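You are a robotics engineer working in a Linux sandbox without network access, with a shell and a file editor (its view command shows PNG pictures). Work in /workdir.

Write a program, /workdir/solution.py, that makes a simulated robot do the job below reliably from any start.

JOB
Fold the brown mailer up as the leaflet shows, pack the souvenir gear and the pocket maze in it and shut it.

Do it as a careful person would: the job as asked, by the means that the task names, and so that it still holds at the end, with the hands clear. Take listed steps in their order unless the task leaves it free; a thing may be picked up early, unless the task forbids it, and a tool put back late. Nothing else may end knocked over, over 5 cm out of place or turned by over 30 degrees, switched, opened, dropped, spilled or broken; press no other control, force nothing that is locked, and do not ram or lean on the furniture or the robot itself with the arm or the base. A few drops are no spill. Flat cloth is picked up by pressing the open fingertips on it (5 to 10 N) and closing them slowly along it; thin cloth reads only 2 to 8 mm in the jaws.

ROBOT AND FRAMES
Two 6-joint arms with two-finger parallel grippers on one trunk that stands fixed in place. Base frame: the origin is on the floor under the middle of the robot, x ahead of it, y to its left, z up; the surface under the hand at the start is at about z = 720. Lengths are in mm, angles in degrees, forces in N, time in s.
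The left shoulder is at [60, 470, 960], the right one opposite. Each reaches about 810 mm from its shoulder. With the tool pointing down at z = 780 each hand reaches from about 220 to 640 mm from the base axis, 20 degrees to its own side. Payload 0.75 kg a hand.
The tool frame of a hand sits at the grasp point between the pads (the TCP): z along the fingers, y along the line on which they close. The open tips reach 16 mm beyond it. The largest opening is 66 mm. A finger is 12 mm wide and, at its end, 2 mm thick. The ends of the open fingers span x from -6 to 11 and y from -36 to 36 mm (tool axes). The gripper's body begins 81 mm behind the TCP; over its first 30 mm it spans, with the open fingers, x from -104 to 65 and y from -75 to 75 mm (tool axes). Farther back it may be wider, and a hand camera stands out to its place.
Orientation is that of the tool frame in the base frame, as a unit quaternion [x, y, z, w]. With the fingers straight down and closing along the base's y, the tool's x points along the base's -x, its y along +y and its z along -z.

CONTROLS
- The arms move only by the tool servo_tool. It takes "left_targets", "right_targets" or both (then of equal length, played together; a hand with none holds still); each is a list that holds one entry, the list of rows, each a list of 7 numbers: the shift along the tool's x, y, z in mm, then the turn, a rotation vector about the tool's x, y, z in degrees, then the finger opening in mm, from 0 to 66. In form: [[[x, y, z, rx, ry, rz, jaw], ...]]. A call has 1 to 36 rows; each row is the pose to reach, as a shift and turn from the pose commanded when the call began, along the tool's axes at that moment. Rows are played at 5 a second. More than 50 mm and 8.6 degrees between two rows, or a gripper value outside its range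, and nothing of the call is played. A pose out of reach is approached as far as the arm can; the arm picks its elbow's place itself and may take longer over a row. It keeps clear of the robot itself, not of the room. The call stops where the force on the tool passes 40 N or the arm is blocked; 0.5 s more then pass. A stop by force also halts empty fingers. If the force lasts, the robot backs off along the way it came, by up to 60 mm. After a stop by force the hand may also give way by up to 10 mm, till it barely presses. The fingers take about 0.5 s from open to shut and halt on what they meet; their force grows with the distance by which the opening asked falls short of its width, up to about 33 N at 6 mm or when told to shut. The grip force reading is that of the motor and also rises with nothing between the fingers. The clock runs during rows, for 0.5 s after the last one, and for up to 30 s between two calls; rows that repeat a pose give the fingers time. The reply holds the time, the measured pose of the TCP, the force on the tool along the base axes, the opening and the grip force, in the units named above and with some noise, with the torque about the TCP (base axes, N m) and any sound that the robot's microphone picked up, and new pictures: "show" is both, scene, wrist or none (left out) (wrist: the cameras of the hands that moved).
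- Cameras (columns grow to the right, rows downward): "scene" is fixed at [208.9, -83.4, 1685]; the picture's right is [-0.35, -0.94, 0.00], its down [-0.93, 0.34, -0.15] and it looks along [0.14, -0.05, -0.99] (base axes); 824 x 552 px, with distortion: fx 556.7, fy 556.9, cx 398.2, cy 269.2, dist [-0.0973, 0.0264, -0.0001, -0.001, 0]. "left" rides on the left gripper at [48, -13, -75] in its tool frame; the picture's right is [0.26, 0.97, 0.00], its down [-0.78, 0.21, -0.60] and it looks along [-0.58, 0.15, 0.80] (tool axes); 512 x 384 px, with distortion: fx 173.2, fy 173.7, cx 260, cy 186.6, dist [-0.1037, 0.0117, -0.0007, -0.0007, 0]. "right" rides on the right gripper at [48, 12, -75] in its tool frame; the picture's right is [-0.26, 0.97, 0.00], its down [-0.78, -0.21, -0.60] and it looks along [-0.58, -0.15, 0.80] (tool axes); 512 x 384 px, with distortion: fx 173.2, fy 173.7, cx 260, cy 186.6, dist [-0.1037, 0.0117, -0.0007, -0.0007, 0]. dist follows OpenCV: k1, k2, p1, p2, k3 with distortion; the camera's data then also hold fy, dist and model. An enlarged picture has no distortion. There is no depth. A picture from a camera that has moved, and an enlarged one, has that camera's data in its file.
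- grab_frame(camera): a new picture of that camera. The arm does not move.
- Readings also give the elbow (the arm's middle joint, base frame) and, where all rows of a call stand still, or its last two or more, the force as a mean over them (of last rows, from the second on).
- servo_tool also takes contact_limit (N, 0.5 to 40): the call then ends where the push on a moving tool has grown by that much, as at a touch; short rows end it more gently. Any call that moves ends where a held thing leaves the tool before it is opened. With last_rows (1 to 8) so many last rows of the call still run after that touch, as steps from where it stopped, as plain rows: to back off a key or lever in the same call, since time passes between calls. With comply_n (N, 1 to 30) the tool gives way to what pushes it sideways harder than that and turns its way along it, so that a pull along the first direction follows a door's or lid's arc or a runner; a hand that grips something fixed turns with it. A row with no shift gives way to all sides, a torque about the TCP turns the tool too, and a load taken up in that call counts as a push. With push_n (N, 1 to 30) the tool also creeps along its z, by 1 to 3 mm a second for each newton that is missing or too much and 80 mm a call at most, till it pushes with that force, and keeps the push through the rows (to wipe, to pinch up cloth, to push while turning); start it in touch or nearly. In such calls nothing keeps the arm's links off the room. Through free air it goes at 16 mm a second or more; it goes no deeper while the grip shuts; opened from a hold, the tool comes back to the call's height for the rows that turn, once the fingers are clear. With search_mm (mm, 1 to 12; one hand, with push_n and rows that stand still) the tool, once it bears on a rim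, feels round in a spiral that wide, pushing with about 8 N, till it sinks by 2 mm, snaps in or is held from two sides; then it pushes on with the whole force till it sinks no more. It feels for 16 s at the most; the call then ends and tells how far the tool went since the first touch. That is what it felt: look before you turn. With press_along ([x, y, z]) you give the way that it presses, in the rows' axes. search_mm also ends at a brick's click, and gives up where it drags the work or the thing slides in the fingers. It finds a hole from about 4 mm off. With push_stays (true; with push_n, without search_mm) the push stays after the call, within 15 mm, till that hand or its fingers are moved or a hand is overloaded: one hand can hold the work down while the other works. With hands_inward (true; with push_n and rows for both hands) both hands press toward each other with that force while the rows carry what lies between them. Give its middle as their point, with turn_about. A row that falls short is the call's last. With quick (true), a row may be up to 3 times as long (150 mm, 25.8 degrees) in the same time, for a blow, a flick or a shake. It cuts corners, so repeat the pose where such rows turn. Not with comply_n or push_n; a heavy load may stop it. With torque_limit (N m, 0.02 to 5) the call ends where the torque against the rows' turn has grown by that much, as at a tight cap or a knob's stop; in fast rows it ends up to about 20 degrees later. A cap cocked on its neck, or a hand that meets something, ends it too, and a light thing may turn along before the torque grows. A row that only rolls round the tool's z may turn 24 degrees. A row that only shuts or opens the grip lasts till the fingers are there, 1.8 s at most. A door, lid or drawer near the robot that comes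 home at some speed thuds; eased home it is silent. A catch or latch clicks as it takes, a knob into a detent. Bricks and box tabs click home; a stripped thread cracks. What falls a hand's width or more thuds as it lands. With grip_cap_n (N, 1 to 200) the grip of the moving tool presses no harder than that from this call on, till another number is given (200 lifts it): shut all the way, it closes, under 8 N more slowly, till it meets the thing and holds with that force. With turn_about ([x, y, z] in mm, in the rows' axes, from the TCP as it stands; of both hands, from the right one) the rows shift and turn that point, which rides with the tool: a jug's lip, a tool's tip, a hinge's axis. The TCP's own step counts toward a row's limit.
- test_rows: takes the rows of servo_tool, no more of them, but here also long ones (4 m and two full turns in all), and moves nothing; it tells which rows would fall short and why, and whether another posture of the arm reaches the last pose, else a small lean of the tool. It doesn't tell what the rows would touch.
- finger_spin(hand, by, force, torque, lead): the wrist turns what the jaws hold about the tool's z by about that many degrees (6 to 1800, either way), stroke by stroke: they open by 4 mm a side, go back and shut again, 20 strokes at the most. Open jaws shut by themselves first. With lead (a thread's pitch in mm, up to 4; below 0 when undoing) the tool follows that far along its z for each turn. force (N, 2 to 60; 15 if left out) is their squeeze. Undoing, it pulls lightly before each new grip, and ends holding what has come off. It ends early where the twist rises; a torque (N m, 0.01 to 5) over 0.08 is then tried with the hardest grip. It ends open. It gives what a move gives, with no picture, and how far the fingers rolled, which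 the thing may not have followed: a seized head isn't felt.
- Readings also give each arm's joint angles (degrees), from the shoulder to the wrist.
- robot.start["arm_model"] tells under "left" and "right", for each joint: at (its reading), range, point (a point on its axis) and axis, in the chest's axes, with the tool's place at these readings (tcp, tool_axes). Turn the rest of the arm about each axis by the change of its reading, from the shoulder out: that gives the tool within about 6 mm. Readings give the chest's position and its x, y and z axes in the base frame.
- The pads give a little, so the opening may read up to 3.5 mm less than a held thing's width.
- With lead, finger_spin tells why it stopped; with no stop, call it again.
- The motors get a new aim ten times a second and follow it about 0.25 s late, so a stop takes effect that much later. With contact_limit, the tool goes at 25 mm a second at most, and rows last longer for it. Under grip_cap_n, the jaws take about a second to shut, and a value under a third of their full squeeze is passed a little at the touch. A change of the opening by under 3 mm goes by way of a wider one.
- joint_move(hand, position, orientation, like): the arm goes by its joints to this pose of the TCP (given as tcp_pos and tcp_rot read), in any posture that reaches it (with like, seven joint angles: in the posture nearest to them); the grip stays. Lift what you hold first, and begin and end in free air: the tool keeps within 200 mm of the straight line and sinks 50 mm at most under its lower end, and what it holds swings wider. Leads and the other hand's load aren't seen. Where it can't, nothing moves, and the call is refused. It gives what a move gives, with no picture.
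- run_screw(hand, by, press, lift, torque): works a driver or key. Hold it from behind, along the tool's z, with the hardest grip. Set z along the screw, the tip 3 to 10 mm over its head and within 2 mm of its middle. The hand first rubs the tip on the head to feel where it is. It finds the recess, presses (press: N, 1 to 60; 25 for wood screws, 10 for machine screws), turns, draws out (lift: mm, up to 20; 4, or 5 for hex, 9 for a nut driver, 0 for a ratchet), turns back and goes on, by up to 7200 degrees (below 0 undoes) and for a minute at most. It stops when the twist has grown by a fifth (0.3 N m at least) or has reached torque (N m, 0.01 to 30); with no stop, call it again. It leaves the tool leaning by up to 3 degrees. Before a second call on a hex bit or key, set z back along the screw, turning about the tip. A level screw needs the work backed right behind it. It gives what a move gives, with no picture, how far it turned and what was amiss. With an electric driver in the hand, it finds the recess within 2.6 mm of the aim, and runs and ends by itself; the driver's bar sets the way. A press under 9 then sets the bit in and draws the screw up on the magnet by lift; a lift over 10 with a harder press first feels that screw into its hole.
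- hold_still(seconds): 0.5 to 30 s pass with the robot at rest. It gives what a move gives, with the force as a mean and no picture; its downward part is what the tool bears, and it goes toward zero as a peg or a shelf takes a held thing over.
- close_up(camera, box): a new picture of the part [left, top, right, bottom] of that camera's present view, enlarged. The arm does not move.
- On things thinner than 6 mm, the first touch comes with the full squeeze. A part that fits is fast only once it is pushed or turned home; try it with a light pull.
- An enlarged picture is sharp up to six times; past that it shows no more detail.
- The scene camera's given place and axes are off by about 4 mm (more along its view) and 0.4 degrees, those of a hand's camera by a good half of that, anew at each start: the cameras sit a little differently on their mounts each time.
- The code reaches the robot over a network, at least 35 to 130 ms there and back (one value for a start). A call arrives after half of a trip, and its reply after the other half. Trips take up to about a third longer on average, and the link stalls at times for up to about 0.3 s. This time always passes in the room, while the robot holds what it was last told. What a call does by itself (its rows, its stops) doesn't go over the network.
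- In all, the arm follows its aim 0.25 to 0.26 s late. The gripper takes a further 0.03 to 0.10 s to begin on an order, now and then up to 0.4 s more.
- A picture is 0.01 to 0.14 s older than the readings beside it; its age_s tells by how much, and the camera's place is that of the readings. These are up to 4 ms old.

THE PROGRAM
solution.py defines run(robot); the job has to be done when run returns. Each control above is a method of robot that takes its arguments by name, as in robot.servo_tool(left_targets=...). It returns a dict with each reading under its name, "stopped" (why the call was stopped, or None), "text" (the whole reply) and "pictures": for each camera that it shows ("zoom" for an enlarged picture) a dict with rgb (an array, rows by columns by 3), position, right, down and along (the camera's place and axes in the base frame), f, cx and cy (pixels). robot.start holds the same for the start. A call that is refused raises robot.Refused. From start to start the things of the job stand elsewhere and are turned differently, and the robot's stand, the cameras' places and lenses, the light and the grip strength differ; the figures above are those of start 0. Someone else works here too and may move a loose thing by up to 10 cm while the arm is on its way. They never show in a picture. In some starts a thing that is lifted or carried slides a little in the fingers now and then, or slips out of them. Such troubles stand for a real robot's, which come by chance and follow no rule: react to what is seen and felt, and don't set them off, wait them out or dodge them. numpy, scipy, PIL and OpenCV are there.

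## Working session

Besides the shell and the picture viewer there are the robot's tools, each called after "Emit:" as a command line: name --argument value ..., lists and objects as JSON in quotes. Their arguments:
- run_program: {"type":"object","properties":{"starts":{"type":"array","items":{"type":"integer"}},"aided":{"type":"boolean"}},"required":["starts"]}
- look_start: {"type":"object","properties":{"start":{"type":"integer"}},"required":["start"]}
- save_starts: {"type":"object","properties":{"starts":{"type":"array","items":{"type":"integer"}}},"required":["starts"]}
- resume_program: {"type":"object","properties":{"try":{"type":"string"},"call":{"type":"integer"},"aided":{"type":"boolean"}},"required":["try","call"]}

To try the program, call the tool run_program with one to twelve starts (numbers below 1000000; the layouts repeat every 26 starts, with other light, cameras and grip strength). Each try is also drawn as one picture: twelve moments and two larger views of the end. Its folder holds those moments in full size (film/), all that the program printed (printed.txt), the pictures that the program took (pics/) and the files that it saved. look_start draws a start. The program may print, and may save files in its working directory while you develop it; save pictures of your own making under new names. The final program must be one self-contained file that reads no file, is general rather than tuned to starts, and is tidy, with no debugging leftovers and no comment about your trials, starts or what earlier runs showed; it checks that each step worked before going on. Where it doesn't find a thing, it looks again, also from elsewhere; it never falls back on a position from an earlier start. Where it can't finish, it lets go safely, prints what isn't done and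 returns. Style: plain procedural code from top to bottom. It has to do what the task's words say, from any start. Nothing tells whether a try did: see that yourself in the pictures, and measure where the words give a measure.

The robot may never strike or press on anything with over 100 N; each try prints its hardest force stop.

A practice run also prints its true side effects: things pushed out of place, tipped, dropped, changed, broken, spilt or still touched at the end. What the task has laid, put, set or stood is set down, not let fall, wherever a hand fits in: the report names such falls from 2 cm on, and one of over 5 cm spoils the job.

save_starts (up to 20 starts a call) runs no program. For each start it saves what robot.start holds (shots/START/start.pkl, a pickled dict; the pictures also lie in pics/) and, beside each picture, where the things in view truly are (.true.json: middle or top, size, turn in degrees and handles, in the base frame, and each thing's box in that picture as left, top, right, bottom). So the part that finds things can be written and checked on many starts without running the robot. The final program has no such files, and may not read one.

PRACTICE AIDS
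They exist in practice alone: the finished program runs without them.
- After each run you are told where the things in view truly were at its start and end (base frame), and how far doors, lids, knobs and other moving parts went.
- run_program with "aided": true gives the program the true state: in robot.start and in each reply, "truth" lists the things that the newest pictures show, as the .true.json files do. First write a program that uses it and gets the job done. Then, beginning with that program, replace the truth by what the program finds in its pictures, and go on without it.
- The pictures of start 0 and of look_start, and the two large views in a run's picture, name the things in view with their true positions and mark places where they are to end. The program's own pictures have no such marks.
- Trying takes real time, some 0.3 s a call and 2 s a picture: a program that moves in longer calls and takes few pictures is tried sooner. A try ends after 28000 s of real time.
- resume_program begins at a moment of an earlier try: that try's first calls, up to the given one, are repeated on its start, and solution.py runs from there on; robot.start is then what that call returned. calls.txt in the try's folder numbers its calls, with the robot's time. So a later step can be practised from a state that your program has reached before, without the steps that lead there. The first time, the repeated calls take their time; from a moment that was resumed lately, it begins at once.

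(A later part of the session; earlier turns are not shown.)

```bash
cd /workdir/dev; cat model.py see.py
```

```text
# ---------------------------------------------------------------- the mailer
# Its frame: origin under the middle of the floor, u to the right, v toward the lid, w up.

CARD = 2.4


def both_sides(half):
    return half + [(-u, v) for u, v in half[::-1]]


def both_ends(half):
    return half + [(u, -v) for u, v in half[::-1]]


# name: parent, the way it points when flat, where its crease lies along that way, outline
PANELS = {
    "floor": (None, (0, 0), 0, both_sides([(88.3, -52.4), (88.3, 52.4)])),
    "front": ("floor", (0, -1), 52.4, both_sides([(5.5, -102.3), (9.5, -106.3), (11, -111.8), (85.8, -111.8), (85.8, -52.4)])),
    "back": ("floor", (0, 1), 52.4, both_sides([(85.8, 52.4), (85.8, 111.4)])),
    "lid": ("back", (0, 1), 111.4, both_sides([(78, 111.4), (78, 213)])),
    "tuck": ("lid", (0, 1), 213, both_sides([(72.5, 213), (72.5, 244.5), (70.9, 252.7), (66.2, 259.7), (59.2, 264.4), (51, 266)])),
}
EAR = [(85, 55.5), (128.8, 55.5), (133.1, 59.8), (133.1, 94), (108, 108.3), (85, 109.7)]
SIDE_PANELS = {
    "front ear": ("front", 85, [(u, -v) for u, v in EAR[::-1]]),
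    "back ear": ("back", 85, EAR),
    "wing": ("lid", 77, [(77, 114.1), (85, 115.1), (93, 118.4), (102, 124.6), (110.7, 133.6), (120.2, 146), (127, 157.5),
                         (127, 188.6), (77, 207.2)]),
    "outer": ("floor", 88.3, both_ends([(88.3, -54.3), (147.4, -54.3)])),
    "top": ("outer", 147.4, both_ends([(147.4, -50.2), (154.1, -50.2)])),
    "inner": ("top", 154.1, both_ends([(154.1, -50.2), (210.6, -47), (210.6, -38), (213.9, -35.4), (213.9, -19.6), (210.6, -17)])),
}
for hand, sign in SIDE.items():
    for part, (parent, crease, outline) in SIDE_PANELS.items():
        PANELS[f"{hand} {part}"] = (parent if parent in PANELS else f"{hand} {parent}", (sign, 0), crease,
                                    [(sign * u, v) for u, v in outline[::sign]])


def placed(name, folds):
    """Takes a panel's points from the flat blank to where they are with the creases at these angles."""
    parent, way, crease, _ = PANELS[name]
    if parent is None:
        return np.eye(4)
    pin = np.array([way[0] * crease, way[1] * crease, CARD / 2])
    R = turn(np.array([way[1], -way[0], 0.0]) * folds.get(name, 0.0))
    return placed(parent, folds) @ pose(pin - R @ pin, R)


def frames_of(box, folds):
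    return {name: box @ placed(name, folds) for name in PANELS}


def distance_map(outline):
    outside = cv2.fillPoly(np.ones((600, 600), np.uint8), [np.round((np.array(outline) + 300) * 16).astype(np.int32)], 0, shift=4)
    return cv2.distanceTransform(outside, cv2.DIST_L2, 5)


def block(*ranges, step=15):
    return np.stack(np.meshgrid(*(np.linspace(a, b, int(np.ceil((b - a) / step)) + 1) for a, b in ranges)), -1).reshape(-1, 3)


BESIDE = {name: distance_map(panel[3]) for name, panel in PANELS.items()}
BODY = np.vstack([block((-20, 20), (-75, 75), (-101, -76)), block((-113, -62), (-24, 24), (-138, -100)),
                  block((20, 64), (-24, 24), (-96, -73)), block((-30, 30), (-30, 30), (-215, -100))])
FINGER = np.vstack([block((-4 - d / 3, 9 + d / 3), (0.1 * d, min(2 + 0.4 * d, 27)), (16 - d, 16 - d)) for d in range(0, 80, 13)])


def room(h, T, jaw=66.0):
    """How far the hand at this pose keeps from the mailer and from the robot's platform."""
    if "box" not in S:
        return 99.0
    finger = FINGER + [0, jaw / 2, 0]
    points = apply(T, np.vstack([BODY, finger, finger * [1, -1, 1]]))
    least = np.maximum(points[:, 0] - 170, points[:, 2] - 852).min()
    for name, F in frames_of(S["box"], S["folds"]).items():
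        P = apply(inv(F), points)
        cells = np.clip(np.round(P[:, :2] + 300), 0, 599).astype(int)
        least = min(least, np.hypot(BESIDE[name][cells[:, 1], cells[:, 0]], P[:, 2] - CARD / 2).min())
    return float(least)


UPRIGHT = axes([0, 0, -1], [-1, 0, 0])
TIP = (2.5, 0, 16)


def lean(out=0.0, fore=0.0, spin=0.0):
    """A hand's attitude over the mailer's right half: leaning to the right, leaning to the robot, turned about itself."""
    return ry(out) @ rx(fore) @ UPRIGHT @ rz(spin)


def at(h, place, R, point=TIP):
    """The tool pose that puts this point of the hand at a place of the mailer; mirrored for the left hand."""
    T = pose(np.asarray(place, float) - R @ point, R)
    return S["box"] @ np.diag([SIDE[h], 1, 1, 1]) @ T @ np.diag([1, SIDE[h], 1, 1])


# ---------------------------------------------------------------- seeing the mailer

def edge_samples(outline):
    """Points along a panel's outline, each with the way the edge runs and the way out of the panel."""
    corners = np.array(outline, float)
    hand = np.sign(cv2.contourArea(corners.astype(np.float32), oriented=True))
    rows = []
    for a, b in zip(corners, np.roll(corners, -1, 0)):
        n = int(np.linalg.norm(b - a) / 4)
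        way = unit(b - a)
        rows += [[[*(a + (b - a) * (i + 0.5) / n), 0], [*way, 0], [hand * way[1], -hand * way[0], 0]] for i in range(n)]
    return np.array(rows)


EDGES = {name: edge_samples(panel[3]) for name, panel in PANELS.items()}


def camera_pose(picture):
    return pose(picture["position"], np.stack([picture["right"], picture["down"], picture["along"]], 1))


def project(view, C, P):
    d = (P - C[:3, 3]) @ C[:3, :3]
    x, y = d[..., 0] / np.maximum(d[..., 2], 1e-3), d[..., 1] / np.maximum(d[..., 2], 1e-3)
    k1, k2, p1, p2, k3 = view["dist"]
    r = np.minimum(x * x + y * y, 7)
    g = 1 + k1 * r + k2 * r * r + k3 * r ** 3
    x, y = x * g + 2 * p1 * x * y + p2 * (r + 2 * x * x), y * g + p1 * (r + 2 * y * y) + 2 * p2 * x * y
    return np.clip(np.stack([view["cx"] + view["f"] * x, view["cy"] + view["fy"] * y], -1), -9999, 9999)


def sample(image, at_pixels):
    pixels = at_pixels.astype(np.float32)
    return cv2.remap(image, pixels[..., 0], pixels[..., 1], cv2.INTER_LINEAR, borderValue=(np.nan,) * 4)


def table_grid(step):
    x, y = np.meshgrid(np.arange(150.0, 720, step), np.arange(-420.0, 400, step), indexing="ij")
    return np.stack([x, y, np.full_like(x, TABLE)], -1)


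def viewed(picture, C):
    """A picture with its camera's place and with how much each pixel looks like card, gear or maze."""
    view = {"f": picture["f"], "fy": picture.get("fy", picture["f"]), "cx": picture["cx"], "cy": picture["cy"],
            "dist": picture.get("dist", [0] * 5), "C": C}
    view["rgb"] = picture["rgb"]  #D
    rgb = picture["rgb"].astype(np.float32)
    light = cv2.blur(rgb.mean(2), (5, 5))
    dark = light < 0.27 * np.percentile(light, 85)
    table = sample(cv2.blur(rgb, (3, 3)), project(view, C, table_grid(10)[9:42, 26:])).reshape(-1, 3) + 5
    table = table[table.mean(1) > 0.4 * np.percentile(light, 85)]
    if len(table) > 20:
        warmth = table[:, 0] / table[:, 2]
        table = table[warmth < np.percentile(warmth, 8) + 0.08]
        rgb /= np.clip(np.median(table / table.mean(1)[:, None], 0), 0.88, 1.12).astype(np.float32)
    red, green, blue = np.moveaxis(rgb, 2, 0)
    view["souvenir gear"] = ((green - red) / (green + 25) > 0.11) & (green > blue) & (light > 20)
    view["pocket maze"] = (red - green - np.abs(green - blue)) / (red + 25) > 0.14
    hidden = cv2.dilate(cv2.erode(dark.astype(np.uint8), np.ones((3, 3))), np.ones((11, 11)))
    hidden |= cv2.dilate((view["souvenir gear"] | view["pocket maze"]).astype(np.uint8), np.ones((5, 5)))
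    view["tan"] = np.where(hidden, np.nan, cv2.GaussianBlur(red - blue, (0, 0), 0.7))
    view["card"] = np.where(hidden, np.nan, cv2.GaussianBlur(np.clip((red - blue) / (light + 20) * 5.5, 0, 1), (0, 0), 1.5))
    return view


def beside(eye, points, name, F, face=CARD / 2):
    """How far from a panel the rays from the eye through these points pass, in its plane."""
    start, ways = apply(inv(F), eye), (points - eye) @ F[:3, :3]
    far = (face - start[2]) / np.where(ways[:, 2] == 0, 1e-9, ways[:, 2])
    cells = np.clip(np.round(start[:2] + far[:, None] * ways[:, :2] + 300), 0, 599).astype(int)
    return np.where(far > 0, BESIDE[name][cells[:, 1], cells[:, 0]], 99)


def covered(eye, points, frames, margin=0):
    """Whether the rays from the eye through these points meet one of the panels."""
    return np.any([beside(eye, points, name, F) <= margin for name, F in frames.items()], 0)


def silhouette(view, C, frames):
    """The samples of the mailer's outline in a view: their panels' points, and in the room a step of one pixel outward."""
    eye, own, places, steps = C[:3, 3], {}, [], []
    faces = {name: CARD * (apply(inv(F), eye)[2] > CARD / 2) for name, F in frames.items()}
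    for name, F in frames.items():
        own[name] = EDGES[name][:, 0] + [0, 0, faces[name]]
        P = apply(F, own[name])
        across = np.cross(EDGES[name][:, 1] @ F[:3, :3].T, P - eye)
        across /= np.linalg.norm(across, axis=1)[:, None]
        outward = (across * (EDGES[name][:, 2] @ F[:3, :3].T)).sum(1)
        places.append(P)
        steps.append(across * (np.sign(outward) * (np.abs(outward) > 0.15) * np.abs((P - eye) @ C[:3, 2]) / view["f"])[:, None])
    places, steps = np.vstack(places), np.vstack(steps)
    owners = np.repeat(list(own), [len(p) for p in own.values()])
    pixels = project(view, C, places)
    keep = steps.any(1) & (pixels > 4).all(1) & (pixels < np.array(view["tan"].shape[::-1]) - 5).all(1)
    for n in (3, 7):
        keep[keep] = ~covered(eye, (places + n * steps)[keep], frames)
    for name, F in frames.items():
        keep[keep] = (owners[keep] == name) | (beside(eye, (places + 0.5 * steps)[keep], name, F, faces[name]) > 0)
    return {name: points[keep[owners == name]] for name, points in own.items()}, places[keep], steps[keep]


def fit(views, box, folds, doubt, slack=(0.6, 0.25), radii=(10, 7, 5, 3, 2, 2)):
    """Lays the model's outline on the card's edges in the views.

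    doubt tells how far the place, the turn and each named crease may be off, slack the same for the cameras.
    Returns the box's pose, the folds, the cameras, the share of the outline that was found, and the information matrix.
    """
    names = [name for name in doubt if name in PANELS]
    sigma = np.r_[doubt["place"], doubt["place"], doubt["turn"], [doubt[name] for name in names], np.tile(np.repeat(slack, 3), len(views))]

    def state(x):
        cameras = [view["C"] @ nudge(c) for view, c in zip(views, x[3 + len(names):].reshape(-1, 6))]
        return box @ pose([x[0], x[1], 0], rz(x[2])), {**folds, **{n: folds.get(n, 0) + d for n, d in zip(names, x[3:])}}, cameras

    def pixels(x, owns):
        B, angles, cameras = state(x)
        frames = frames_of(B, angles)
        return np.vstack([project(view, C, np.vstack([apply(frames[name], P) for name, P in own.items()]))
                          for view, C, own in zip(views, cameras, owns)])

    x = np.zeros(len(sigma))
    for radius in radii:
        B, angles, cameras = state(x)
        owns, normals, profiles = [], [], []
        along = np.arange(-radius, radius + 0.01, 0.25)
        for view, C in zip(views, cameras):
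            own, places, steps = silhouette(view, C, frames_of(B, angles))
            owns.append(own)
            if len(places):
                uv = project(view, C, places)
                way = project(view, C, places + steps) - uv
                normals.append(way / np.linalg.norm(way, axis=1)[:, None])
                line = uv[:, None] + normals[-1][:, None] * along[:, None]
                profiles.append(sample(view["tan"], line - 0.6 * normals[-1][:, None]) - sample(view["tan"], line + 0.6 * normals[-1][:, None]))
        if not profiles:
            return box, folds, cameras, 0.0, None
        normal, profile = np.vstack(normals), np.vstack(profiles)
        clear = np.isfinite(profile[:, np.abs(along) <= 2]).all(1)
        profile = np.nan_to_num(profile)
        best = (profile * (1 - 0.4 * (along / radius) ** 2)).argmax(1)
        found = clear & (profile.max(1) > 4) & (best > 0) & (best < len(along) - 1)
        here = pixels(x, owns)
        J = np.stack([((pixels(x + 0.01 * e, owns) - here) * normal).sum(1) / 0.01 for e in np.eye(len(x))], 1)
        step = np.zeros(len(x))
        for spread in (radius, radius / 2, radius / 3, radius / 4, radius / 4):
            weight = found / (1 + ((along[best] - J @ step) / spread) ** 2) / 0.7 ** 2
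            H = (J.T * weight) @ J + np.diag(sigma ** -2.0)
            step = np.linalg.solve(H, (J.T * weight) @ along[best] - x / sigma ** 2)
        x += step
    good = found & (np.abs(along[best] - J @ step) < 1.0)
    return *state(x), good.sum() / max(clear.sum(), 40), H


def search(views, box, folds, reach, twist):
    """The mailer's pose, within this reach and twist, at which it covers the most card and leaves the least beside it."""
    frames = frames_of(np.eye(4), folds)
    inside = np.vstack([apply(F, (EDGES[name][::7, 0] * 0.7 + EDGES[name][:, 0].mean(0) * 0.3)) for name, F in frames.items()])
    for stride in (12, 3):
        shifts = np.arange(-reach, reach + 1, stride)
        shifts = np.stack(np.meshgrid(shifts, shifts, [0]), -1).reshape(-1, 1, 3)
        turns = np.arange(-twist, twist + 0.1, stride / 2.5)
        score = np.zeros((len(turns), len(shifts)))
        for view in views:
            _, rim, steps = silhouette(view, view["C"], frames_of(box, folds))
            outside = apply(inv(box), rim + 12 * steps / np.linalg.norm(steps, axis=1)[:, None])[::3]
            for points, sign in ((inside, 1), (outside, -1)):
                for i, a in enumerate(turns if len(points) else []):
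                    card = sample(view["card"], project(view, view["C"], apply(box @ pose([0, 0, 0], rz(a)), points) + shifts))
                    score[i] += sign * np.nan_to_num(card - 0.4).mean(1)
        i, j = np.unravel_index(score.argmax(), score.shape)
        box, reach, twist = pose(shifts[j, 0]) @ box @ pose([0, 0, 0], rz(turns[i])), 12, 4.8
    return box


def note_unfolded(view, name, angles):
    """Notes a panel as lying at the first of these angles at which the view shows card standing out from the rest."""
    rim = EDGES[name][:, 0]
    inside = np.vstack([rim * f + rim.mean(0) * (1 - f) for f in (0.3, 0.55, 0.8)])
    for angle in angles:
        points = apply(S["box"] @ placed(name, {**S["folds"], name: angle}), inside)
        card = sample(view["card"], project(view, view["C"], points[None]))[0]
        card = card[np.isfinite(card) & ~covered(view["C"][:3, 3], points, frames_of(S["box"], S["folds"]), 7)]
        print("  probe", name, angle, len(card), "%.2f" % card.mean() if len(card) else "")  #D
        if len(card) > 24 and card.mean() > 0.7:
            S["folds"][name] = angle
            return


def spot(view, name, near=None):
    """The middle of the gear or the maze where the view shows it whole, else None."""
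    pixels = project(view, view["C"], table_grid(1)[:, :720] + [0, 0, 9])
    mask = (sample(view[name].astype(np.float32), pixels) > 0.5).astype(np.uint8)
    best = None
    for outline in cv2.findContours(cv2.morphologyEx(mask, cv2.MORPH_CLOSE, np.ones((5, 5))), cv2.RETR_EXTERNAL, cv2.CHAIN_APPROX_SIMPLE)[0]:
        (column, row), sides, _ = cv2.minAreaRect(outline)
        hull = cv2.moments(cv2.convexHull(outline))
        if min(sides) > 49 and max(sides) < 115 and hull["m00"] > 1950:
            middle = np.array([hull["m01"] / hull["m00"] + 150, hull["m10"] / hull["m00"] - 420])
            if best is None or (near is not None and np.linalg.norm(middle - near) < np.linalg.norm(best - near)):
                best = middle
    return best
```

```bash
cd /workdir/dev; cat cal.py dbg.py act.py
```

```text
# ---------------------------------------------------------------- calibrating the arms on the flat blank

DOWN = axes([0, 0, -1], [0, 1, 0])
SIGHTS = ((40, 130, 840, 10, 0, 0), (70, 60, 810, 35, 0, -70), (110, 40, 830, 5, -20, -80),
          (60, 20, 800, 45, -10, 10), (30, 90, 810, 40, 10, 80), (90, 110, 830, 10, -15, 70))


def rough_view(camera):
    picture = call("grab_frame", camera=camera)["pictures"][camera]
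    return viewed(picture, camera_pose(picture))


def straightened(view, box):
    """The view with its camera turned by some degrees so that the blank's outline lies on the card's edge."""
    _, rim, steps = silhouette(view, view["C"], frames_of(box, {}))
    if not len(rim):
        return view
    tries = [view["C"] @ nudge([0, 0, 0, a, b, c]) for a in range(-7, 8) for b in range(-7, 8) for c in range(-4, 5, 2)]
    both = np.stack([rim - 3 * steps, rim + 3 * steps])
    return {**view, "C": max(tries, key=lambda C: np.nansum(-np.diff(sample(view["card"], project(view, C, both)), axis=0)))}


def sight(view):
    """The camera's place over the blank and how sure that is; None if the blank is not made out."""
    for reach in (0, 60):
        box = search([view], S["box"], {}, reach, 12) if reach else S["box"]
        _, _, (C,), share, H = fit([straightened(view, box)], box, {}, {"place": 1e-3, "turn": 1e-3}, (15, 5), (10, 8, 6, 4, 3, 2, 2))
        print(round(share, 2), end=" ")  #D
        if share > 0.78:
            S["box"] = pose([*(view["C"][:2, 3] - C[:2, 3]), 0]) @ box
            spread = np.linalg.inv(H[3:, 3:]) + np.diag([0.15] * 3 + [0.04] * 3) ** 2
            return inv(box) @ C, np.linalg.cholesky(np.linalg.inv(spread)).T
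    return None


def sight_blank(h):
    """For several postures: the joints, the camera's mount, the camera's place over the blank, and how sure that is."""
    side, sights = SIDE[h], []
    for x, y, z, tilt, pitch, spin in SIGHTS:
        T = pose([S["box"][0, 3] + x, S["box"][1, 3] - side * y, z], rx(side * tilt) @ ry(pitch) @ DOWN @ rz(side * spin))
        for _ in range(40):
            if solve(h, T) is None or solve(h, T)[2] < 45:
                T[1, 3] -= side * 10
        swing(h, T, jaw=66, rest=1)
        learn(h, 0.4)
        view = rough_view(h)
        seen = sight(view)
        if seen:
            sights.append((joints(h), inv(reading(h)) @ view["C"], *seen))
    swing(h, pose([300, -330 * side, 900], DOWN))
    return sights


def calibrate():
    """Finds the joints' offsets, the cameras' mounts and the blank's pose that agree with all sights."""
    sights = {h: sight_blank(h) for h in HANDS}
    if min(len(sights[h]) for h in HANDS) < 4:
        return False
    sigma = np.r_[[0.7, 0.3, 0.3, 3, 1.5, 2.5, 2, 2, 2, 0.25, 0.25, 0.25] * 2, 20, 20, 5]

    def parts(x):
        offsets = {h: x[12 * i:12 * i + 6] for i, h in enumerate(HANDS)}
        mounts = {h: sights[h][0][1] @ nudge(x[12 * i + 6:12 * i + 12]) for i, h in enumerate(HANDS)}
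        return offsets, mounts, S["box"] @ pose([x[24], x[25], 0], rz(x[26]))

    def misses(x):
        offsets, mounts, box = parts(x)
        rows = [x / sigma]
        for h in HANDS:
            for q, _, C, weight in sights[h]:
                D = inv(box @ C) @ forward(h, q + offsets[h]) @ mounts[h]
                rows.append(weight @ np.r_[D[:3, 3], rotvec(D[:3, :3])])
        return np.concatenate(rows)

    best = least_squares(misses, np.zeros(27), method="lm")
    print("calib", np.sqrt(np.mean(best.fun[27:] ** 2)), best.x, parts(best.x)[2][:2, 3])  #D
    if np.sqrt(np.mean(best.fun[27:] ** 2)) > 3.5:
        return False
    S["offset"], S["mount"], S["box"] = parts(best.x)
    S["aim"] = {h: tool(h) for h in HANDS}
    return True


def get_bearings():
    """Finds the blank roughly in the hands' first pictures, else from other places, and calibrates the arms on it."""
    views = [viewed(picture, camera_pose(picture)) for h, picture in S["robot"].start["pictures"].items() if h in HANDS]
    for places in ((), ((320, 60, 1000),), ((280, 160, 980), (400, -20, 960))):
        for h in HANDS:
            jump(h, pose([300, -380 * SIDE[h], 950], DOWN))
        for h in HANDS:
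            for x, y, z in places:
                swing(h, pose([x, -y * SIDE[h], z], DOWN), rest=1)
                views.append(rough_view(h))
                swing(h, pose([300, -380 * SIDE[h], 950], DOWN))
        S["box"], views = search(views, pose([340, 60, TABLE], rz(-90)), {}, 204, 72), []
        if calibrate():
            return
    raise Failed("the flat mailer was not found")


def snapshot(h):
    picture = call("grab_frame", camera=h)["pictures"][h]
    log(h)  #D
    return viewed(picture, tool(h) @ S["mount"][h])


def observe(h, doubts=(), options=({},)):
    """Updates the mailer's pose and the doubted creases from the hand's camera, trying each option for the creases.

    Returns the view, or None if the mailer is not made out in it.
    """
    views, doubt = [snapshot(h)], {"place": 8, "turn": 3, **dict(doubts)}
    guesses = [{**S["folds"], **option} for option in options]
    fits = [fit(views, S["box"], folds, doubt) for folds in guesses]
    if max(f[3] for f in fits) < 0.7:
        fits += [fit(views, search(views, S["box"], folds, 120, 34), folds, doubt) for folds in guesses]
    box, folds, _, share, _ = max(fits, key=lambda f: f[3])
    dbg_fit(h, box, folds, [f[3] for f in fits], doubt)  #D
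    if share < 0.55:
        return None
    S["box"], S["folds"] = box, folds
    return views[0]


import pickle, os
np.set_printoptions(precision=1, suppress=True, linewidth=200)
_call = call
_print = print
_out = open('dbg.txt', 'w')
def print(*a, **k):
    _print(*a, **k, file=_out, flush=True)
    if a and isinstance(a[0], str) and a[0].startswith(('Done', 'Stopped', 'The ')): _print(*a, **k)
def call(name, **args):
    r = _call(name, **args); S['n'] = S.get('n', 0) + 1
    if 'truth' in r:
        S.setdefault('true', {}).update({t['name'].replace('brown mailer ', ''): t for t in r['truth']})
        S.setdefault('all', {}).update({t['name'].replace('brown mailer ', ''): dict(t, n=S['n']) for t in r['truth']})
    if r.get('text') and any(k in r['text'] for k in ('click', 'thud', 'short', 'reach', 'heard', 'sound')): print('TEXT', S['n'], [l for l in r['text'].split('\n') if any(k in l for k in ('click', 'thud', 'short', 'reach', 'heard', 'sound'))])
    return r
LOG = []
def log(h):
    import sys, copy
    f = sys._getframe(2); names = []
    while f and len(names) < 4: names.append(f.f_code.co_name + ':%d' % f.f_lineno); f = f.f_back
    LOG.append(dict(n=S['n'], h=h, C=tool(h) @ S['mount'][h], box=S['box'].copy(), folds=dict(S['folds']), where=names, truth=copy.deepcopy(S.get('all', {})), T={k: tool(k) for k in HANDS}))
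def mark(tag):
    pickle.dump(LOG, open('log.pkl', 'wb'))
    tr()
    print('MARK', tag, 'call', S['n'], 't', S['now']['time'])
    pickle.dump({k: v for k, v in S.items() if k not in ('robot', 'reply')}, open(f"state_{S['n']}.pkl", 'wb'))
def restore(robot, run, n):
    import glob
    S.update(pickle.load(open(glob.glob(f'/workdir/runs/{run}*/state_{n}.pkl')[0], 'rb'))); S['robot'] = robot
    S['load'] = {h: (l[0] * np.ones(3), l[1]) for h, l in S['load'].items()}
def err(h, tag='', off=(2.5, 0, 16)):
    M = inv(S['box']); A = M @ tool(h); B = M @ S['aim'][h]; off = np.array(off) * [1, SIDE[h], 1]
    print(tag, h[0], 'tip', apply(A, off), 'err', apply(A, off) - apply(B, off), 'rot', rotvec(A[:3, :3] @ B[:3, :3].T), 'F', M[:3, :3] @ S['now'][h + '_contact_force'], 'w', S['now'][h + '_grip_width'], S['now'][h + '_grip_force'])
def truth(tag='', cams=('scene',)):
    S['true'] = {}
    for cam in cams: call('grab_frame', camera=cam)
    tr(tag)
def tr(tag=''):
    d = S.get('true', {}); m = d.get('brown mailer', {})
    print(tag, 'TRUTH', m.get('centre'), m.get('yaw'), m.get('tilt'), ' '.join(''.join(w[0] for w in k.split()) + '=%.1f' % v['now'] for k, v in sorted(d.items()) if 'now' in v and abs(v['now']) > 2 and not any(m in k for m in S.get('mute', '#').split(','))))
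    S['seen'] = {k: d[k].get('centre') for k in ('souvenir gear', 'pocket maze') if k in d}
    S['true'] = {}
def st(h, tag):
    tr('%s j%.1f g%.1f F%s' % (tag, S['now'][h + '_grip_width'], S['now'][h + '_grip_force'], S['box'][:3, :3].T @ S['now'][h + '_contact_force']))
def dbg_fit(h, box, folds, share, doubt):
    D = inv(S['box']) @ box
    print('  fit', h, ' '.join('%.2f' % x for x in share), box[:2, 3], '%.1f' % np.degrees(np.arctan2(box[1, 0], box[0, 0])), 'moved', D[:2, 3], ' '.join(''.join(w[0] for w in k.split()) + '=%.1f' % folds[k] for k in doubt if k in PANELS))


# ---------------------------------------------------------------- basic acts

def lifted(T, up=0.0, back=0.0):
    return pose([0, 0, up]) @ T @ pose([0, 0, -back])


def sided(h, point):
    return np.array(point) * [1, SIDE[h], 1]


def width(h):
    return S["now"][h + "_grip_width"]


def grip(h, jaw, newtons=200):
    """Moves the fingers alone."""
    S["jaw"][h] = jaw
    call("servo_tool", **{h + "_targets": [[[0] * 6 + [jaw]] * 5]}, grip_cap_n=newtons)


def rest(h):
    """Takes a hand to its own side, high above the table."""
    T = pose([320, -300 * SIDE[h], 920], rx(15 * SIDE[h]) @ DOWN)
    swing(h, T)
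    jump(h, T)


POSTS = (((150, -20, 150), lean(20, 0, -90)), ((190, -70, 190), lean(25, 0, -75)), ((200, 0, 110), lean(30, 0, -90)))


def survey(h, doubts=(), options=({},), posts=POSTS):
    """Looks at the whole mailer from the hand's side, and from elsewhere if it is not made out. Returns the view."""
    for place, R in posts:
        T = at(h, place, R)
        if reachable(h, T, 5):
            swing(h, T, jaw=66, rest=1)
            view = observe(h, doubts, options)
            if view:
                tr("survey")  #D
                return view
    raise Failed("the mailer was not made out")


def hover(h, over, jaw, doubts=()):
    """Takes the hand to a pose over the mailer and looks from there, till the mailer is where it was expected."""
    for _ in range(4):
        T = over()
        swing(h, T, jaw=jaw, rest=1)
        learn(h)
        if not observe(h, doubts):
            move(h, lifted(T, 60))
            survey(h, doubts)
        elif gap(T, over())[0] < 15:
            return
    raise Failed("the mailer was not made out")


def press(h, T, newtons, jaw=0):
    """Sets the fingertips on the card and leans on it."""
    swing(h, lifted(T, 25, 50), jaw=jaw)
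    move(h, lifted(T, 9))
    learn(h)
    move(h, T, step=3)
    bear(h, newtons, TIP)


def unpress(h):
    bear(h, 0)
    move(h, [lifted(S["aim"][h], 10), lifted(S["aim"][h], 25, 50)], step=15)


def glide(goal):
    """The mailer's poses on its way to this one."""
    distance, angle = gap(S["box"], goal)
    n = int(np.ceil(max(distance / 8, angle / 3, 2)))
    return [blend(S["box"], goal, i / n) for i in range(n + 1)]


def drag(goal, places, least_lean):
    """Slides the mailer to this pose under a fingertip of each hand, set on the best of these places."""
    paths = {}
    for h in HANDS:
        choices = []
        for u, v in places:
            tips = [apply(box, [u * SIDE[h], v, CARD]) for box in glide(goal)]
            for out in range(least_lean, 50, 5):
                R = rx(out * SIDE[h]) @ DOWN
                path = [pose(tip - R @ TIP, R) for tip in tips]
                if all(reachable(h, lifted(T, up), 14) for T in path for up in (0, 60)):
                    under = [tips[0][:2] - [0, SIDE[h] * out * k] for k in (0, 0.5, 1, 1.5, 2, 2.5)]
                    space = min(np.linalg.norm(item - p) for item in S["items"].values() for p in under)
                    choices.append((3 * min(space, 55) - out - len(choices), path))
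                    break
        if not choices:
            raise Failed(f"the mailer is out of the {h} hand's reach")
        paths[h] = max(choices, key=lambda choice: choice[0])[1]
    for h in HANDS:
        press(h, paths[h][0], 10)
    play({h: paths[h][1:] for h in HANDS})
    for h in HANDS:
        bear(h, 0)
    for h in HANDS:
        unpress(h)
    S["box"] = goal


def pry(h, pivot, way, span, roll):
    """Lifts a flat flap: one fingertip holds the card down beside the crease, the other grips the flap's edge, and the hand rolls."""
    upright = lean(0, 0, 90 * way[1])
    side = np.sign(upright[:2, 1] @ way)
    wide = min(66.0, span + 5)
    level = -np.degrees(CARD / wide) - 0.2
    tip = sided(h, (2.5, -side * wide / 2, 16))

    def rolled(angle, jaw, height=CARD):
        return at(h, [*pivot, height], turn([way[1] * angle, -way[0] * angle, 0]) @ upright, (2.5, -side * jaw / 2, 16))

    swing(h, rolled(level, wide, 100), jaw=wide)
    hover(h, lambda: rolled(level, wide, 45), wide)
    move(h, rolled(level, wide, 9), step=12)
    settle(h)
    move(h, rolled(level, wide), step=3)
    bear(h, 22, tip)
    move(h, rolled(level, span), jaw=span - 15, grip_cap_n=7, rest=3)
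    st(h, "shut")  #D
    bear(h, 24, tip, -3 * S["box"][:3, :2] @ [way[0] * SIDE[h], way[1]])
    move(h, rolled(level + 0.7, span), grip_cap_n=13, rest=1)
    play({h: [rolled(a, span - 2) for a in np.r_[np.arange(level + 1.3, 1, 0.6), np.arange(1.5, roll + 0.1, 1.5)]]})
    st(h, "rolled")  #D
    play({h: [rolled(a, span - 2) for a in np.linspace(roll - 3, 0.45 * roll, 6)]})
    S["load"][h] = (np.array([0, 0, -8.0]), tip)
    move(h, rolled(0.45 * roll, wide), jaw=wide, grip_cap_n=200, rest=1)
    bear(h, 0)
    move(h, [lifted(S["aim"][h], 0, 15), lifted(S["aim"][h], 70, 15)], step=12)


# ---------------------------------------------------------------- the gear and the maze

ITEMS = ("souvenir gear", "pocket maze")
PARKING = (np.array([522.0, -68]), np.array([490.0, -130]))


def find_item(name):
    """Looks with the scene camera, then with the right hand's from several places."""
    for place in (None, (270, -130, 880), (420, -130, 870), (300, -260, 880), (360, -30, 900)):
        if place is not None:
            swing("right", pose(place, DOWN), jaw=66, rest=1)
        middle = spot(rough_view("scene") if place is None else snapshot("right"), name, S["items"].get(name))
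        if middle is not None:
            S["items"][name] = middle
            print("found", name, middle, place)  #D
            return
    raise Failed(f"the {name} was not found")


def gripping(place, R):
    """The pose that grips a thing lying at this place with the hand in this attitude."""
    return pose([*place, TABLE + 8 + 4 * np.hypot(R[0, 2], R[1, 2])] - R @ TIP, R)


def attitude(h, place, pitch):
    """How easily the hand grips at this place when it leans by this much, and the best way for it to face."""
    options = []
    for off in (0, 15, -15, 30, -30, 50):
        R = rz(np.degrees(np.arctan2(place[1] + 470 * SIDE[h], place[0] - 60)) + SIDE[h] * off) @ ry(-pitch) @ DOWN
        T = gripping(place, R)
        ease = min(16, leeway(h, T), leeway(h, lifted(T, 25)))
        if ease > 0:
            ease = min(ease, room(h, lifted(T, 18)) - 4, room(h, lifted(T, 15, 70)) - 4)
        options.append((ease - abs(off) / 30, R))
        if ease == 16:
            break
    return max(options, key=lambda option: option[0])


def easiest(places):
    """The hand, and its attitudes at these places, that reach them all with the most ease."""
    options = []
    for h in HANDS:
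        for pitch in range(0, 49, 4):
            eases, attitudes = zip(*(attitude(h, place, pitch) for place in places))
            options.append((min(eases) - pitch / 20 - (h == "left"), h, attitudes))
    ease, h, attitudes = max(options, key=lambda option: option[0])
    if ease < -3:
        raise Failed("a thing lies out of reach")
    return h, attitudes


def holds(h):
    return 45 < width(h) < 61


def pick(h, name, R):
    """Takes the gear or the maze just off the table. False if it lay elsewhere or was not gripped."""
    place = S["items"][name]
    swing(h, lifted(gripping(place, R), 15, 70), jaw=66, rest=1)
    learn(h)
    middle = spot(snapshot(h), name, place)
    print("pick", name, h, R[:, 2] * 10, place, middle, S.get("true", {}).get(name, {}).get("centre"))  #D
    if middle is None:
        rest(h)
        find_item(name)
        return False
    S["items"][name] = middle
    T = gripping(middle, R)
    if np.linalg.norm(middle - place) > 12 or not reachable(h, lifted(T, 22), 3) or not reachable(h, T, 3):
        return False
    move(h, lifted(T, 12, 10), step=15)
    settle(h)
    if not move(h, T, step=6, contact_limit=18):
        grip(h, 0)
        st(h, "gripped")  #D
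        if holds(h) and not move(h, lifted(T, 18), step=8) and holds(h):
            return True
    let_go(h)
    return False


def let_go(h):
    grip(h, 66)
    move(h, [lifted(S["aim"][h], 12, 10), lifted(S["aim"][h], 15, 70)], rest=1)


def carry(name, goal):
    """Carries the gear or the maze to this place, as low over the table as the mailer allows, and sets it down."""
    for _ in range(8):
        if np.linalg.norm(S["items"][name] - goal) < 12:
            return
        h, (first, last) = easiest([S["items"][name], goal])
        if not pick(h, name, first):
            continue
        A, B = gripping(S["items"][name], first), gripping(goal, last)
        ways = [[lifted(A, up), *spaced(lifted(A, up), [lifted(B, up)], 20), lifted(B, 18)] for up in (18, 45, 90, 170)]
        way = max(ways, key=lambda way: min(12, *(room(h, T) if reachable(h, T) else -1 for T in way)))
        if not move(h, way, step=20) and holds(h):
            move(h, lifted(B, -1), step=6)
            S["items"][name] = goal
        let_go(h)
        middle = spot(snapshot(h), name, goal)
        print("carried", name, middle)  #D
        if h == "left" or middle is None:
            rest(h)
        if middle is None:
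            find_item(name)
        else:
            S["items"][name] = middle
    raise Failed(f"the {name} could not be moved")


def room_beside(place, boxes):
    """How far a place lies from the flat blank at any of these poses."""
    return min(-cv2.pointPolygonTest(np.float32(panel[3]), apply(inv(box), [*place, TABLE])[:2].tolist(), True)
               for box in boxes for panel in PANELS.values())


def parked(name):
    return min(np.linalg.norm(S["items"][name] - place) for place in PARKING) < 12


def park(boxes):
    """Sets the gear and the maze down behind the right side, at places that the blank at these poses leaves free."""
    for _ in ITEMS:
        moves = [(np.linalg.norm(S["items"][name] - place), name, place) for name, other in (ITEMS, ITEMS[::-1]) for place in PARKING
                 if not parked(name) and np.linalg.norm(S["items"][other] - place) > 60 and room_beside(place, boxes) > 32]
        if moves:
            _, name, place = min(moves, key=lambda m: m[0])
            carry(name, place)
```

```bash
cd /workdir/dev; cat fold.py main.py r2.py; cat pr.sh sm.sh ov.py
```

```text
# ---------------------------------------------------------------- folding

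FLAT_PLACE = pose([297, 110, TABLE], rz(-90))
WORK_PLACE = pose([355, 30, TABLE], rz(-90))


def fold(name):
    return S["folds"].get(name, 0.0)


def on(name, angle, point):
    """Where a point of a panel on the mailer's right half lies with its crease at this angle."""
    return apply(placed(name, {name: angle}), point)


def repeat(act, done, what, tries=3):
    for _ in range(tries):
        if done():
            return
        act()
    if not done():
        raise Failed(what)


def near(goal):
    distance, angle = gap(S["box"], goal)
    return distance < 12 and angle < 4


def lay_out():
    park(glide(FLAT_PLACE))
    riding = {name: apply(inv(S["box"]), [*place, TABLE]) for name, place in S["items"].items() if room_beside(place, [S["box"]]) < 0}
    drag(FLAT_PLACE, ((125, 30), (125, -25), (185, 20), (185, -20), (55, 160)), 0)
    S["items"].update({name: apply(FLAT_PLACE, place)[:2] for name, place in riding.items()})
    rest("right")
    survey("left")
    rest("left")


def pry_wing():
    pry("left", (69, 173), (1, 0), 58, 34)
    survey("left", {"left wing": 10}, [{"left wing": 14}])


def lift_back():
    """Forks under the raised wing and swings the back wall up, with the lid on it."""
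    def fork(angle, u, r, tilt, under):
        return at("left", on("back", angle, [u, 52.4 + r, -under]), rx(angle / 2) @ lean(tilt), (2.5, -33, 16))

    swing("left", lifted(fork(0, 150, 118, 57, -5), 90), jaw=66)
    hover("left", lambda: fork(0, 150, 118, 57, -30), 66)
    press("right", at("right", [68, -34, CARD], lean(45, 5)), 24)
    move("left", fork(0, 145, 118, 57, -15))
    settle("left")
    move("left", [fork(0, 136, 118, 57, -3.5), fork(0, 100, 118, 57, -3.5), fork(6, 92, 115, 60, -2), fork(12, 82, 112, 62, 1),
                  fork(20, 72, 110, 66, 1)], step=6)
    move("left", [fork(a, 72, 110, np.interp(a, [20, 45], [66, 83]), 0) for a in np.r_[24:109:4, 104:55:-6]])
    move("left", lifted(S["aim"]["left"], 0, 100))
    unpress("right")
    rest("right")
    survey("left", {"back": 12, "left wing": 3}, [{"back": 50}, {"back": 0}])


def centre():
    drag(WORK_PLACE, ((130, -10),), 30)
    rest("right")
    survey("left", {"back": 5})


def pry_side(h):
    rest(OTHER[h])
    pry(h, (149, 0), (1, 0), 61.6, 35)
    survey(h, {f"{h} inner": 10}, [{f"{h} inner": 13}])


def pry_front():
    rest("right")
    pry("left", (50, -49.5), (0, -1), 62, 34)
    survey("left", {"front": 10}, [{"front": 13}])


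def hold(h):
    press(h, at(h, [138, -5, CARD], lean(42)), 22)


def raise_front():
    """Leads the front wall's edge round with a pad, far enough for it to spring back to upright."""
    def pad(angle, inset=0.0):
        deep = np.interp(angle, [80, 100], [0, 9])
        R = rx(np.interp(angle, [70, 130], [8, 0])) @ lean(0, 0, -90)
        return at("left", on("front", angle, [50, -111.8 + deep + inset, 0]), R, (2.5, 33, 7 + deep))

    def beside():
        return pose(S["box"][:3, 1] * -7) @ pad(fold("front"))

    press("right", at("right", [66, 25, CARD], lean(42)), 24)
    swing("left", lifted(beside(), 60), jaw=66)
    hover("left", lambda: lifted(beside(), 25), 66, {"front": 3})
    first = fold("front")
    move("left", beside(), step=15)
    settle("left")
    move("left", pad(first, 5 * (first < 50)), step=3)
    st("left", "touch"); err("left")  #D
    play({"left": [pad(a, np.interp(a, [20, 50, 80], [6, 6, 0]) * (first < 50)) for a in np.arange(first + 2, 84, 3)]
          + [pad(a) for a in range(86, 151, 4)]})
    st("left", "top")  #D
    call("hold_still", seconds=6)
    play({"left": [pad(a) for a in range(146, 75, -5)]})
    move("left", lifted(S["aim"]["left"], 50))
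    unpress("right")
    rest("right")
    survey("left", {"front": 12, "back": 3}, [{"front": 83}, {"front": 14}])


def push_back(h, last, seconds):
    """Leads the lid, and with it the back wall, forward to this angle with the fingertips; past upright they work on the wall itself."""
    def rod(angle, u=66, off=3):
        yaw, tilt, spin = (np.interp(angle, [40, 70, 100, 148], v) for v in ([6, 16, 20, 0], [66, 60, 55, 45], [-30, 10, 45, 45]))
        return at(h, on("back", angle, [u, np.interp(angle, [95, 135], [155, 103]), -off]), rz(yaw) @ lean(tilt, 0, spin))

    first = fold("back")
    swing(h, lifted(rod(first, 165, 16), 60), jaw=0)
    move(h, [rod(first, 160, 16), rod(first, 66, 16)], step=14)
    play({h: [rod(a) for a in np.r_[first:last:3, last]]})
    if last > 135:
        err(h)  #D
        bear(h, 11)
    truth("top", ("scene", h)); err(h)  #D
    call("hold_still", seconds=seconds)
    S["load"][h] = (np.zeros(3), TIP)
    play({h: [rod(a) for a in np.arange(last - 4, 70, -4)]})
    move(h, rod(75, 165, 20))


def raise_back():
    """Takes the back wall far enough over for it to spring back to upright."""
    hold("right")
    push_back("left", 153, 8)
    unpress("right")
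    rest("right")
    survey("left", {"front": 8, "back": 12, "lid": 4}, [{"back": 88, "lid": 3, "front": 76}, {}])


def fold_ear(h, end):
    """Leads an ear round with the fingertips, low down so that its wall stays up."""
    name, sign = f"{h} {end} ear", 1 if end == "back" else -1

    def tip(angle, off=0.0):
        F = placed(f"right {end} ear", {end: fold(end), f"right {end} ear": angle})
        place = apply(F, [125, sign * 66, -off - 2 - 4 * abs(F[1, 2])])
        if end == "front":
            return at(h, place, rz(np.interp(angle, [90, 140], [0, 8])) @ lean(45, 0, np.interp(angle, [90, 120], [0, 30])))
        return at(h, place, rz(np.interp(angle, [0, 60], [-5, -16])) @ lean(45, 0, np.interp(angle, [60, 110], [-35, 0])))

    first = fold(name)
    swing(h, lifted(tip(first, 14), 0, 90), jaw=0)
    move(h, tip(first, 14), step=15)
    learn(h)
    play({h: [tip(a) for a in np.arange(first - 8, 143, 4.5)]})
    st(h, "top")  #D
    call("hold_still", seconds=5)
    play({h: [tip(a) for a in range(136, 74, -7)]})
    move(h, lifted(S["aim"][h], 10, 70))
    S["folds"][name] = 82


def fold_ears(h):
    survey(h, {"front": 3, "back": 3})
    hold(OTHER[h])
    for end in ("front", "back"):
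        if fold(f"{h} {end} ear") < 70:
            fold_ear(h, end)
    unpress(OTHER[h])
    view = survey(h, {"front": 4, "back": 4})
    for end in ("front", "back"):
        note_unfolded(view, f"{h} {end} ear", (0, 30))


# ---------------------------------------------------------------- the job

def fold_walls():
    repeat(lay_out, lambda: near(FLAT_PLACE), "the blank could not be laid out")
    park([S["box"]])
    rest("right")
    mark("laid out")  #D
    repeat(pry_wing, lambda: fold("left wing") > 8, "the wing could not be lifted")
    repeat(lift_back, lambda: fold("back") > 30, "the back wall could not be lifted")
    repeat(centre, lambda: near(WORK_PLACE), "the mailer could not be moved")
    mark("centred")  #D
    for h in HANDS[::-1]:
        repeat(lambda: pry_side(h), lambda: fold(f"{h} inner") > 7, f"the {h} side could not be lifted")
    repeat(pry_front, lambda: fold("front") > 8, "the front wall could not be lifted")
    mark("pried")  #D
    repeat(raise_front, lambda: fold("front") > 72, "the front wall does not stand")
    repeat(raise_back, lambda: fold("back") > 70, "the back wall does not stand")
    mark("walls")  #D
    for h in HANDS:
        repeat(lambda: fold_ears(h), lambda: min(fold(f"{h} front ear"), fold(f"{h} back ear")) > 70, f"the {h} ears are not folded")
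    mark("ears")  #D
    for h in HANDS:
        repeat(lambda: raise_side(h), lambda: fold(f"{h} outer") > 25, f"the {h} outer wall could not be raised")
    mark("raised")  #D
    for h in HANDS[::-1]:
        repeat(lambda: close_side(h), lambda: h in S["locked"], f"the {h} wall's tabs are not in their slots")
        mark("closed")  #D


def pack_things():
    repeat(slide_box, lambda: near(PACK_PLACE) and not S["holder"], "the box could not be moved")
    for name in sorted(ITEMS, key=lambda name: np.linalg.norm(S["items"][name] - PARKING[1])):
        repeat(lambda: pack(name), lambda: packed(name), f"the {name} is not in the box", 6)
    mark("packed")  #D


def shut():
    repeat(fold_tuck, lambda: fold("tuck") > 50, "the tuck flap is not folded")
    for h in HANDS[::-1]:
        repeat(lambda: fold_wing(h), lambda: fold(f"{h} wing") > 70, f"the {h} wing is not folded")
    mark("wings")  #D
    repeat(shut_lid, lambda: fold("lid") > 80, "the lid does not stay shut")


def clear_hands():
    """Sets down what is held, lets go and takes both hands away."""
    for h in HANDS:
        try:
            if S["jaw"][h] == 0 and holds(h):
                move(h, lifted(S["aim"][h], TABLE + 20 - S["aim"][h][2, 3]), step=5, contact_limit=12)
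            S["load"][h] = (np.zeros(3), TIP)
            grip(h, 66)
            up = lifted(S["aim"][h], 40, 30)
            if up[2, 3] < 920 and reachable(h, up):
                move(h, up, step=15)
            rest(h)
        except (Failed, S["robot"].Refused) as failure:
            print(f"The {h} hand is not back at rest:", failure)


def run(robot):
    begin(robot)
    steps = [("fold the mailer", fold_walls), ("pack the gear and the maze", pack_things), ("shut the mailer", shut)]
    try:
        get_bearings()
        for name in ITEMS:
            find_item(name)
        while steps:
            steps[0][1]()
            steps.pop(0)
        print("Done.")
    except (Failed, robot.Refused) as failure:
        print(f"Stopped: {failure}. Not done:", "; ".join(what for what, _ in steps))
    clear_hands()
    truth("end", ("scene",)); mark("end")  #D


def run(robot):
    restore(robot, '060', 640); S['mute'] = 'ear,outer,inner,front,top'
    try:
        shut_lid('left')
        truth('free', ('scene', 'left'))
        unpress('right')
        rest('left'); rest('right')
        truth('end', ('scene',))
        call('hold_still', seconds=20)
        truth('end', ('scene',))
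    except Failed as failure:
        print("Not done:", failure)
cat /workdir/runs/$1/dbg.txt | sed -E 's/ (lbe|lfe|liw|llw)=[-0-9.]+//g; s/TRUTH //; s/\.0,/,/g' | cut -c1-${2:-190}
for d in /workdir/runs/$1_start*; do echo "${d##*/}: $(awk '/^MARK/{printf "%s %d, ", substr($2,1,4), $NF-t; t=$NF}' $d/dbg.txt) $(grep -h '^Done\|^Stopped' $d/dbg.txt | cut -c1-60)"; grep -h "^stopped\|out of reach\|thud" $d/dbg.txt | sed 's/out of reach, approached as far as the arm can//' | cut -c1-130 | sed 's/^/      /'; done
"""offline helpers: import the solution of the present build, load logged snapshots"""
import sys, pickle, glob, json, os, types
import numpy as np, cv2
src=''.join(open('/workdir/dev/'+f).read() for f in 'core.py model.py see.py cal.py act.py fold.py box.py main.py'.split())
src='\n'.join(l for l in src.split('\n') if not l.rstrip().endswith('#D') or 'view["rgb"]' in l)
exec(src)
from u import loadpic, tile
np.set_printoptions(precision=2, suppress=True, linewidth=200)
def entries(run):
    d=glob.glob('/workdir/runs/'+run)[0]
    L=pickle.load(open(d+'/log.pkl','rb'))
    grabs=[int(l.split()[0]) for l in open(d+'/calls.txt') if 'grab_frame' in l or 'close_up' in l]
    files=sorted((f for f in glob.glob(f'{d}/pics/*.png') if not os.path.basename(f).startswith('000')), key=lambda f:int(os.path.basename(f).split('_')[0]))
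    for e in L:
        e['file']=files[grabs.index(e['n'])]; assert e['h'] in os.path.basename(e['file']), e['file']
        e['by']=[w.split(':')[0] for w in e['where']]; e['run']=os.path.basename(d)
    return L
def view_of(e): return viewed(loadpic(e['file']), e['C'])
def draw(view, box, folds, C=None, scale=2, colour=(255,255,0), im=None):
    C=view['C'] if C is None else C
    if im is None: im=cv2.resize(view['rgb'][:,:,::-1],None,fx=scale,fy=scale,interpolation=cv2.INTER_CUBIC)
    _,P,_=silhouette(view,C,frames_of(box,folds))
    for p in project(view,C,P): cv2.circle(im,(int((p[0]+.5)*scale),int((p[1]+.5)*scale)),1,colour,-1)
    return im
def save(ims,n): cv2.imwrite('/workdir/pics/a.png',tile(ims,n))
```

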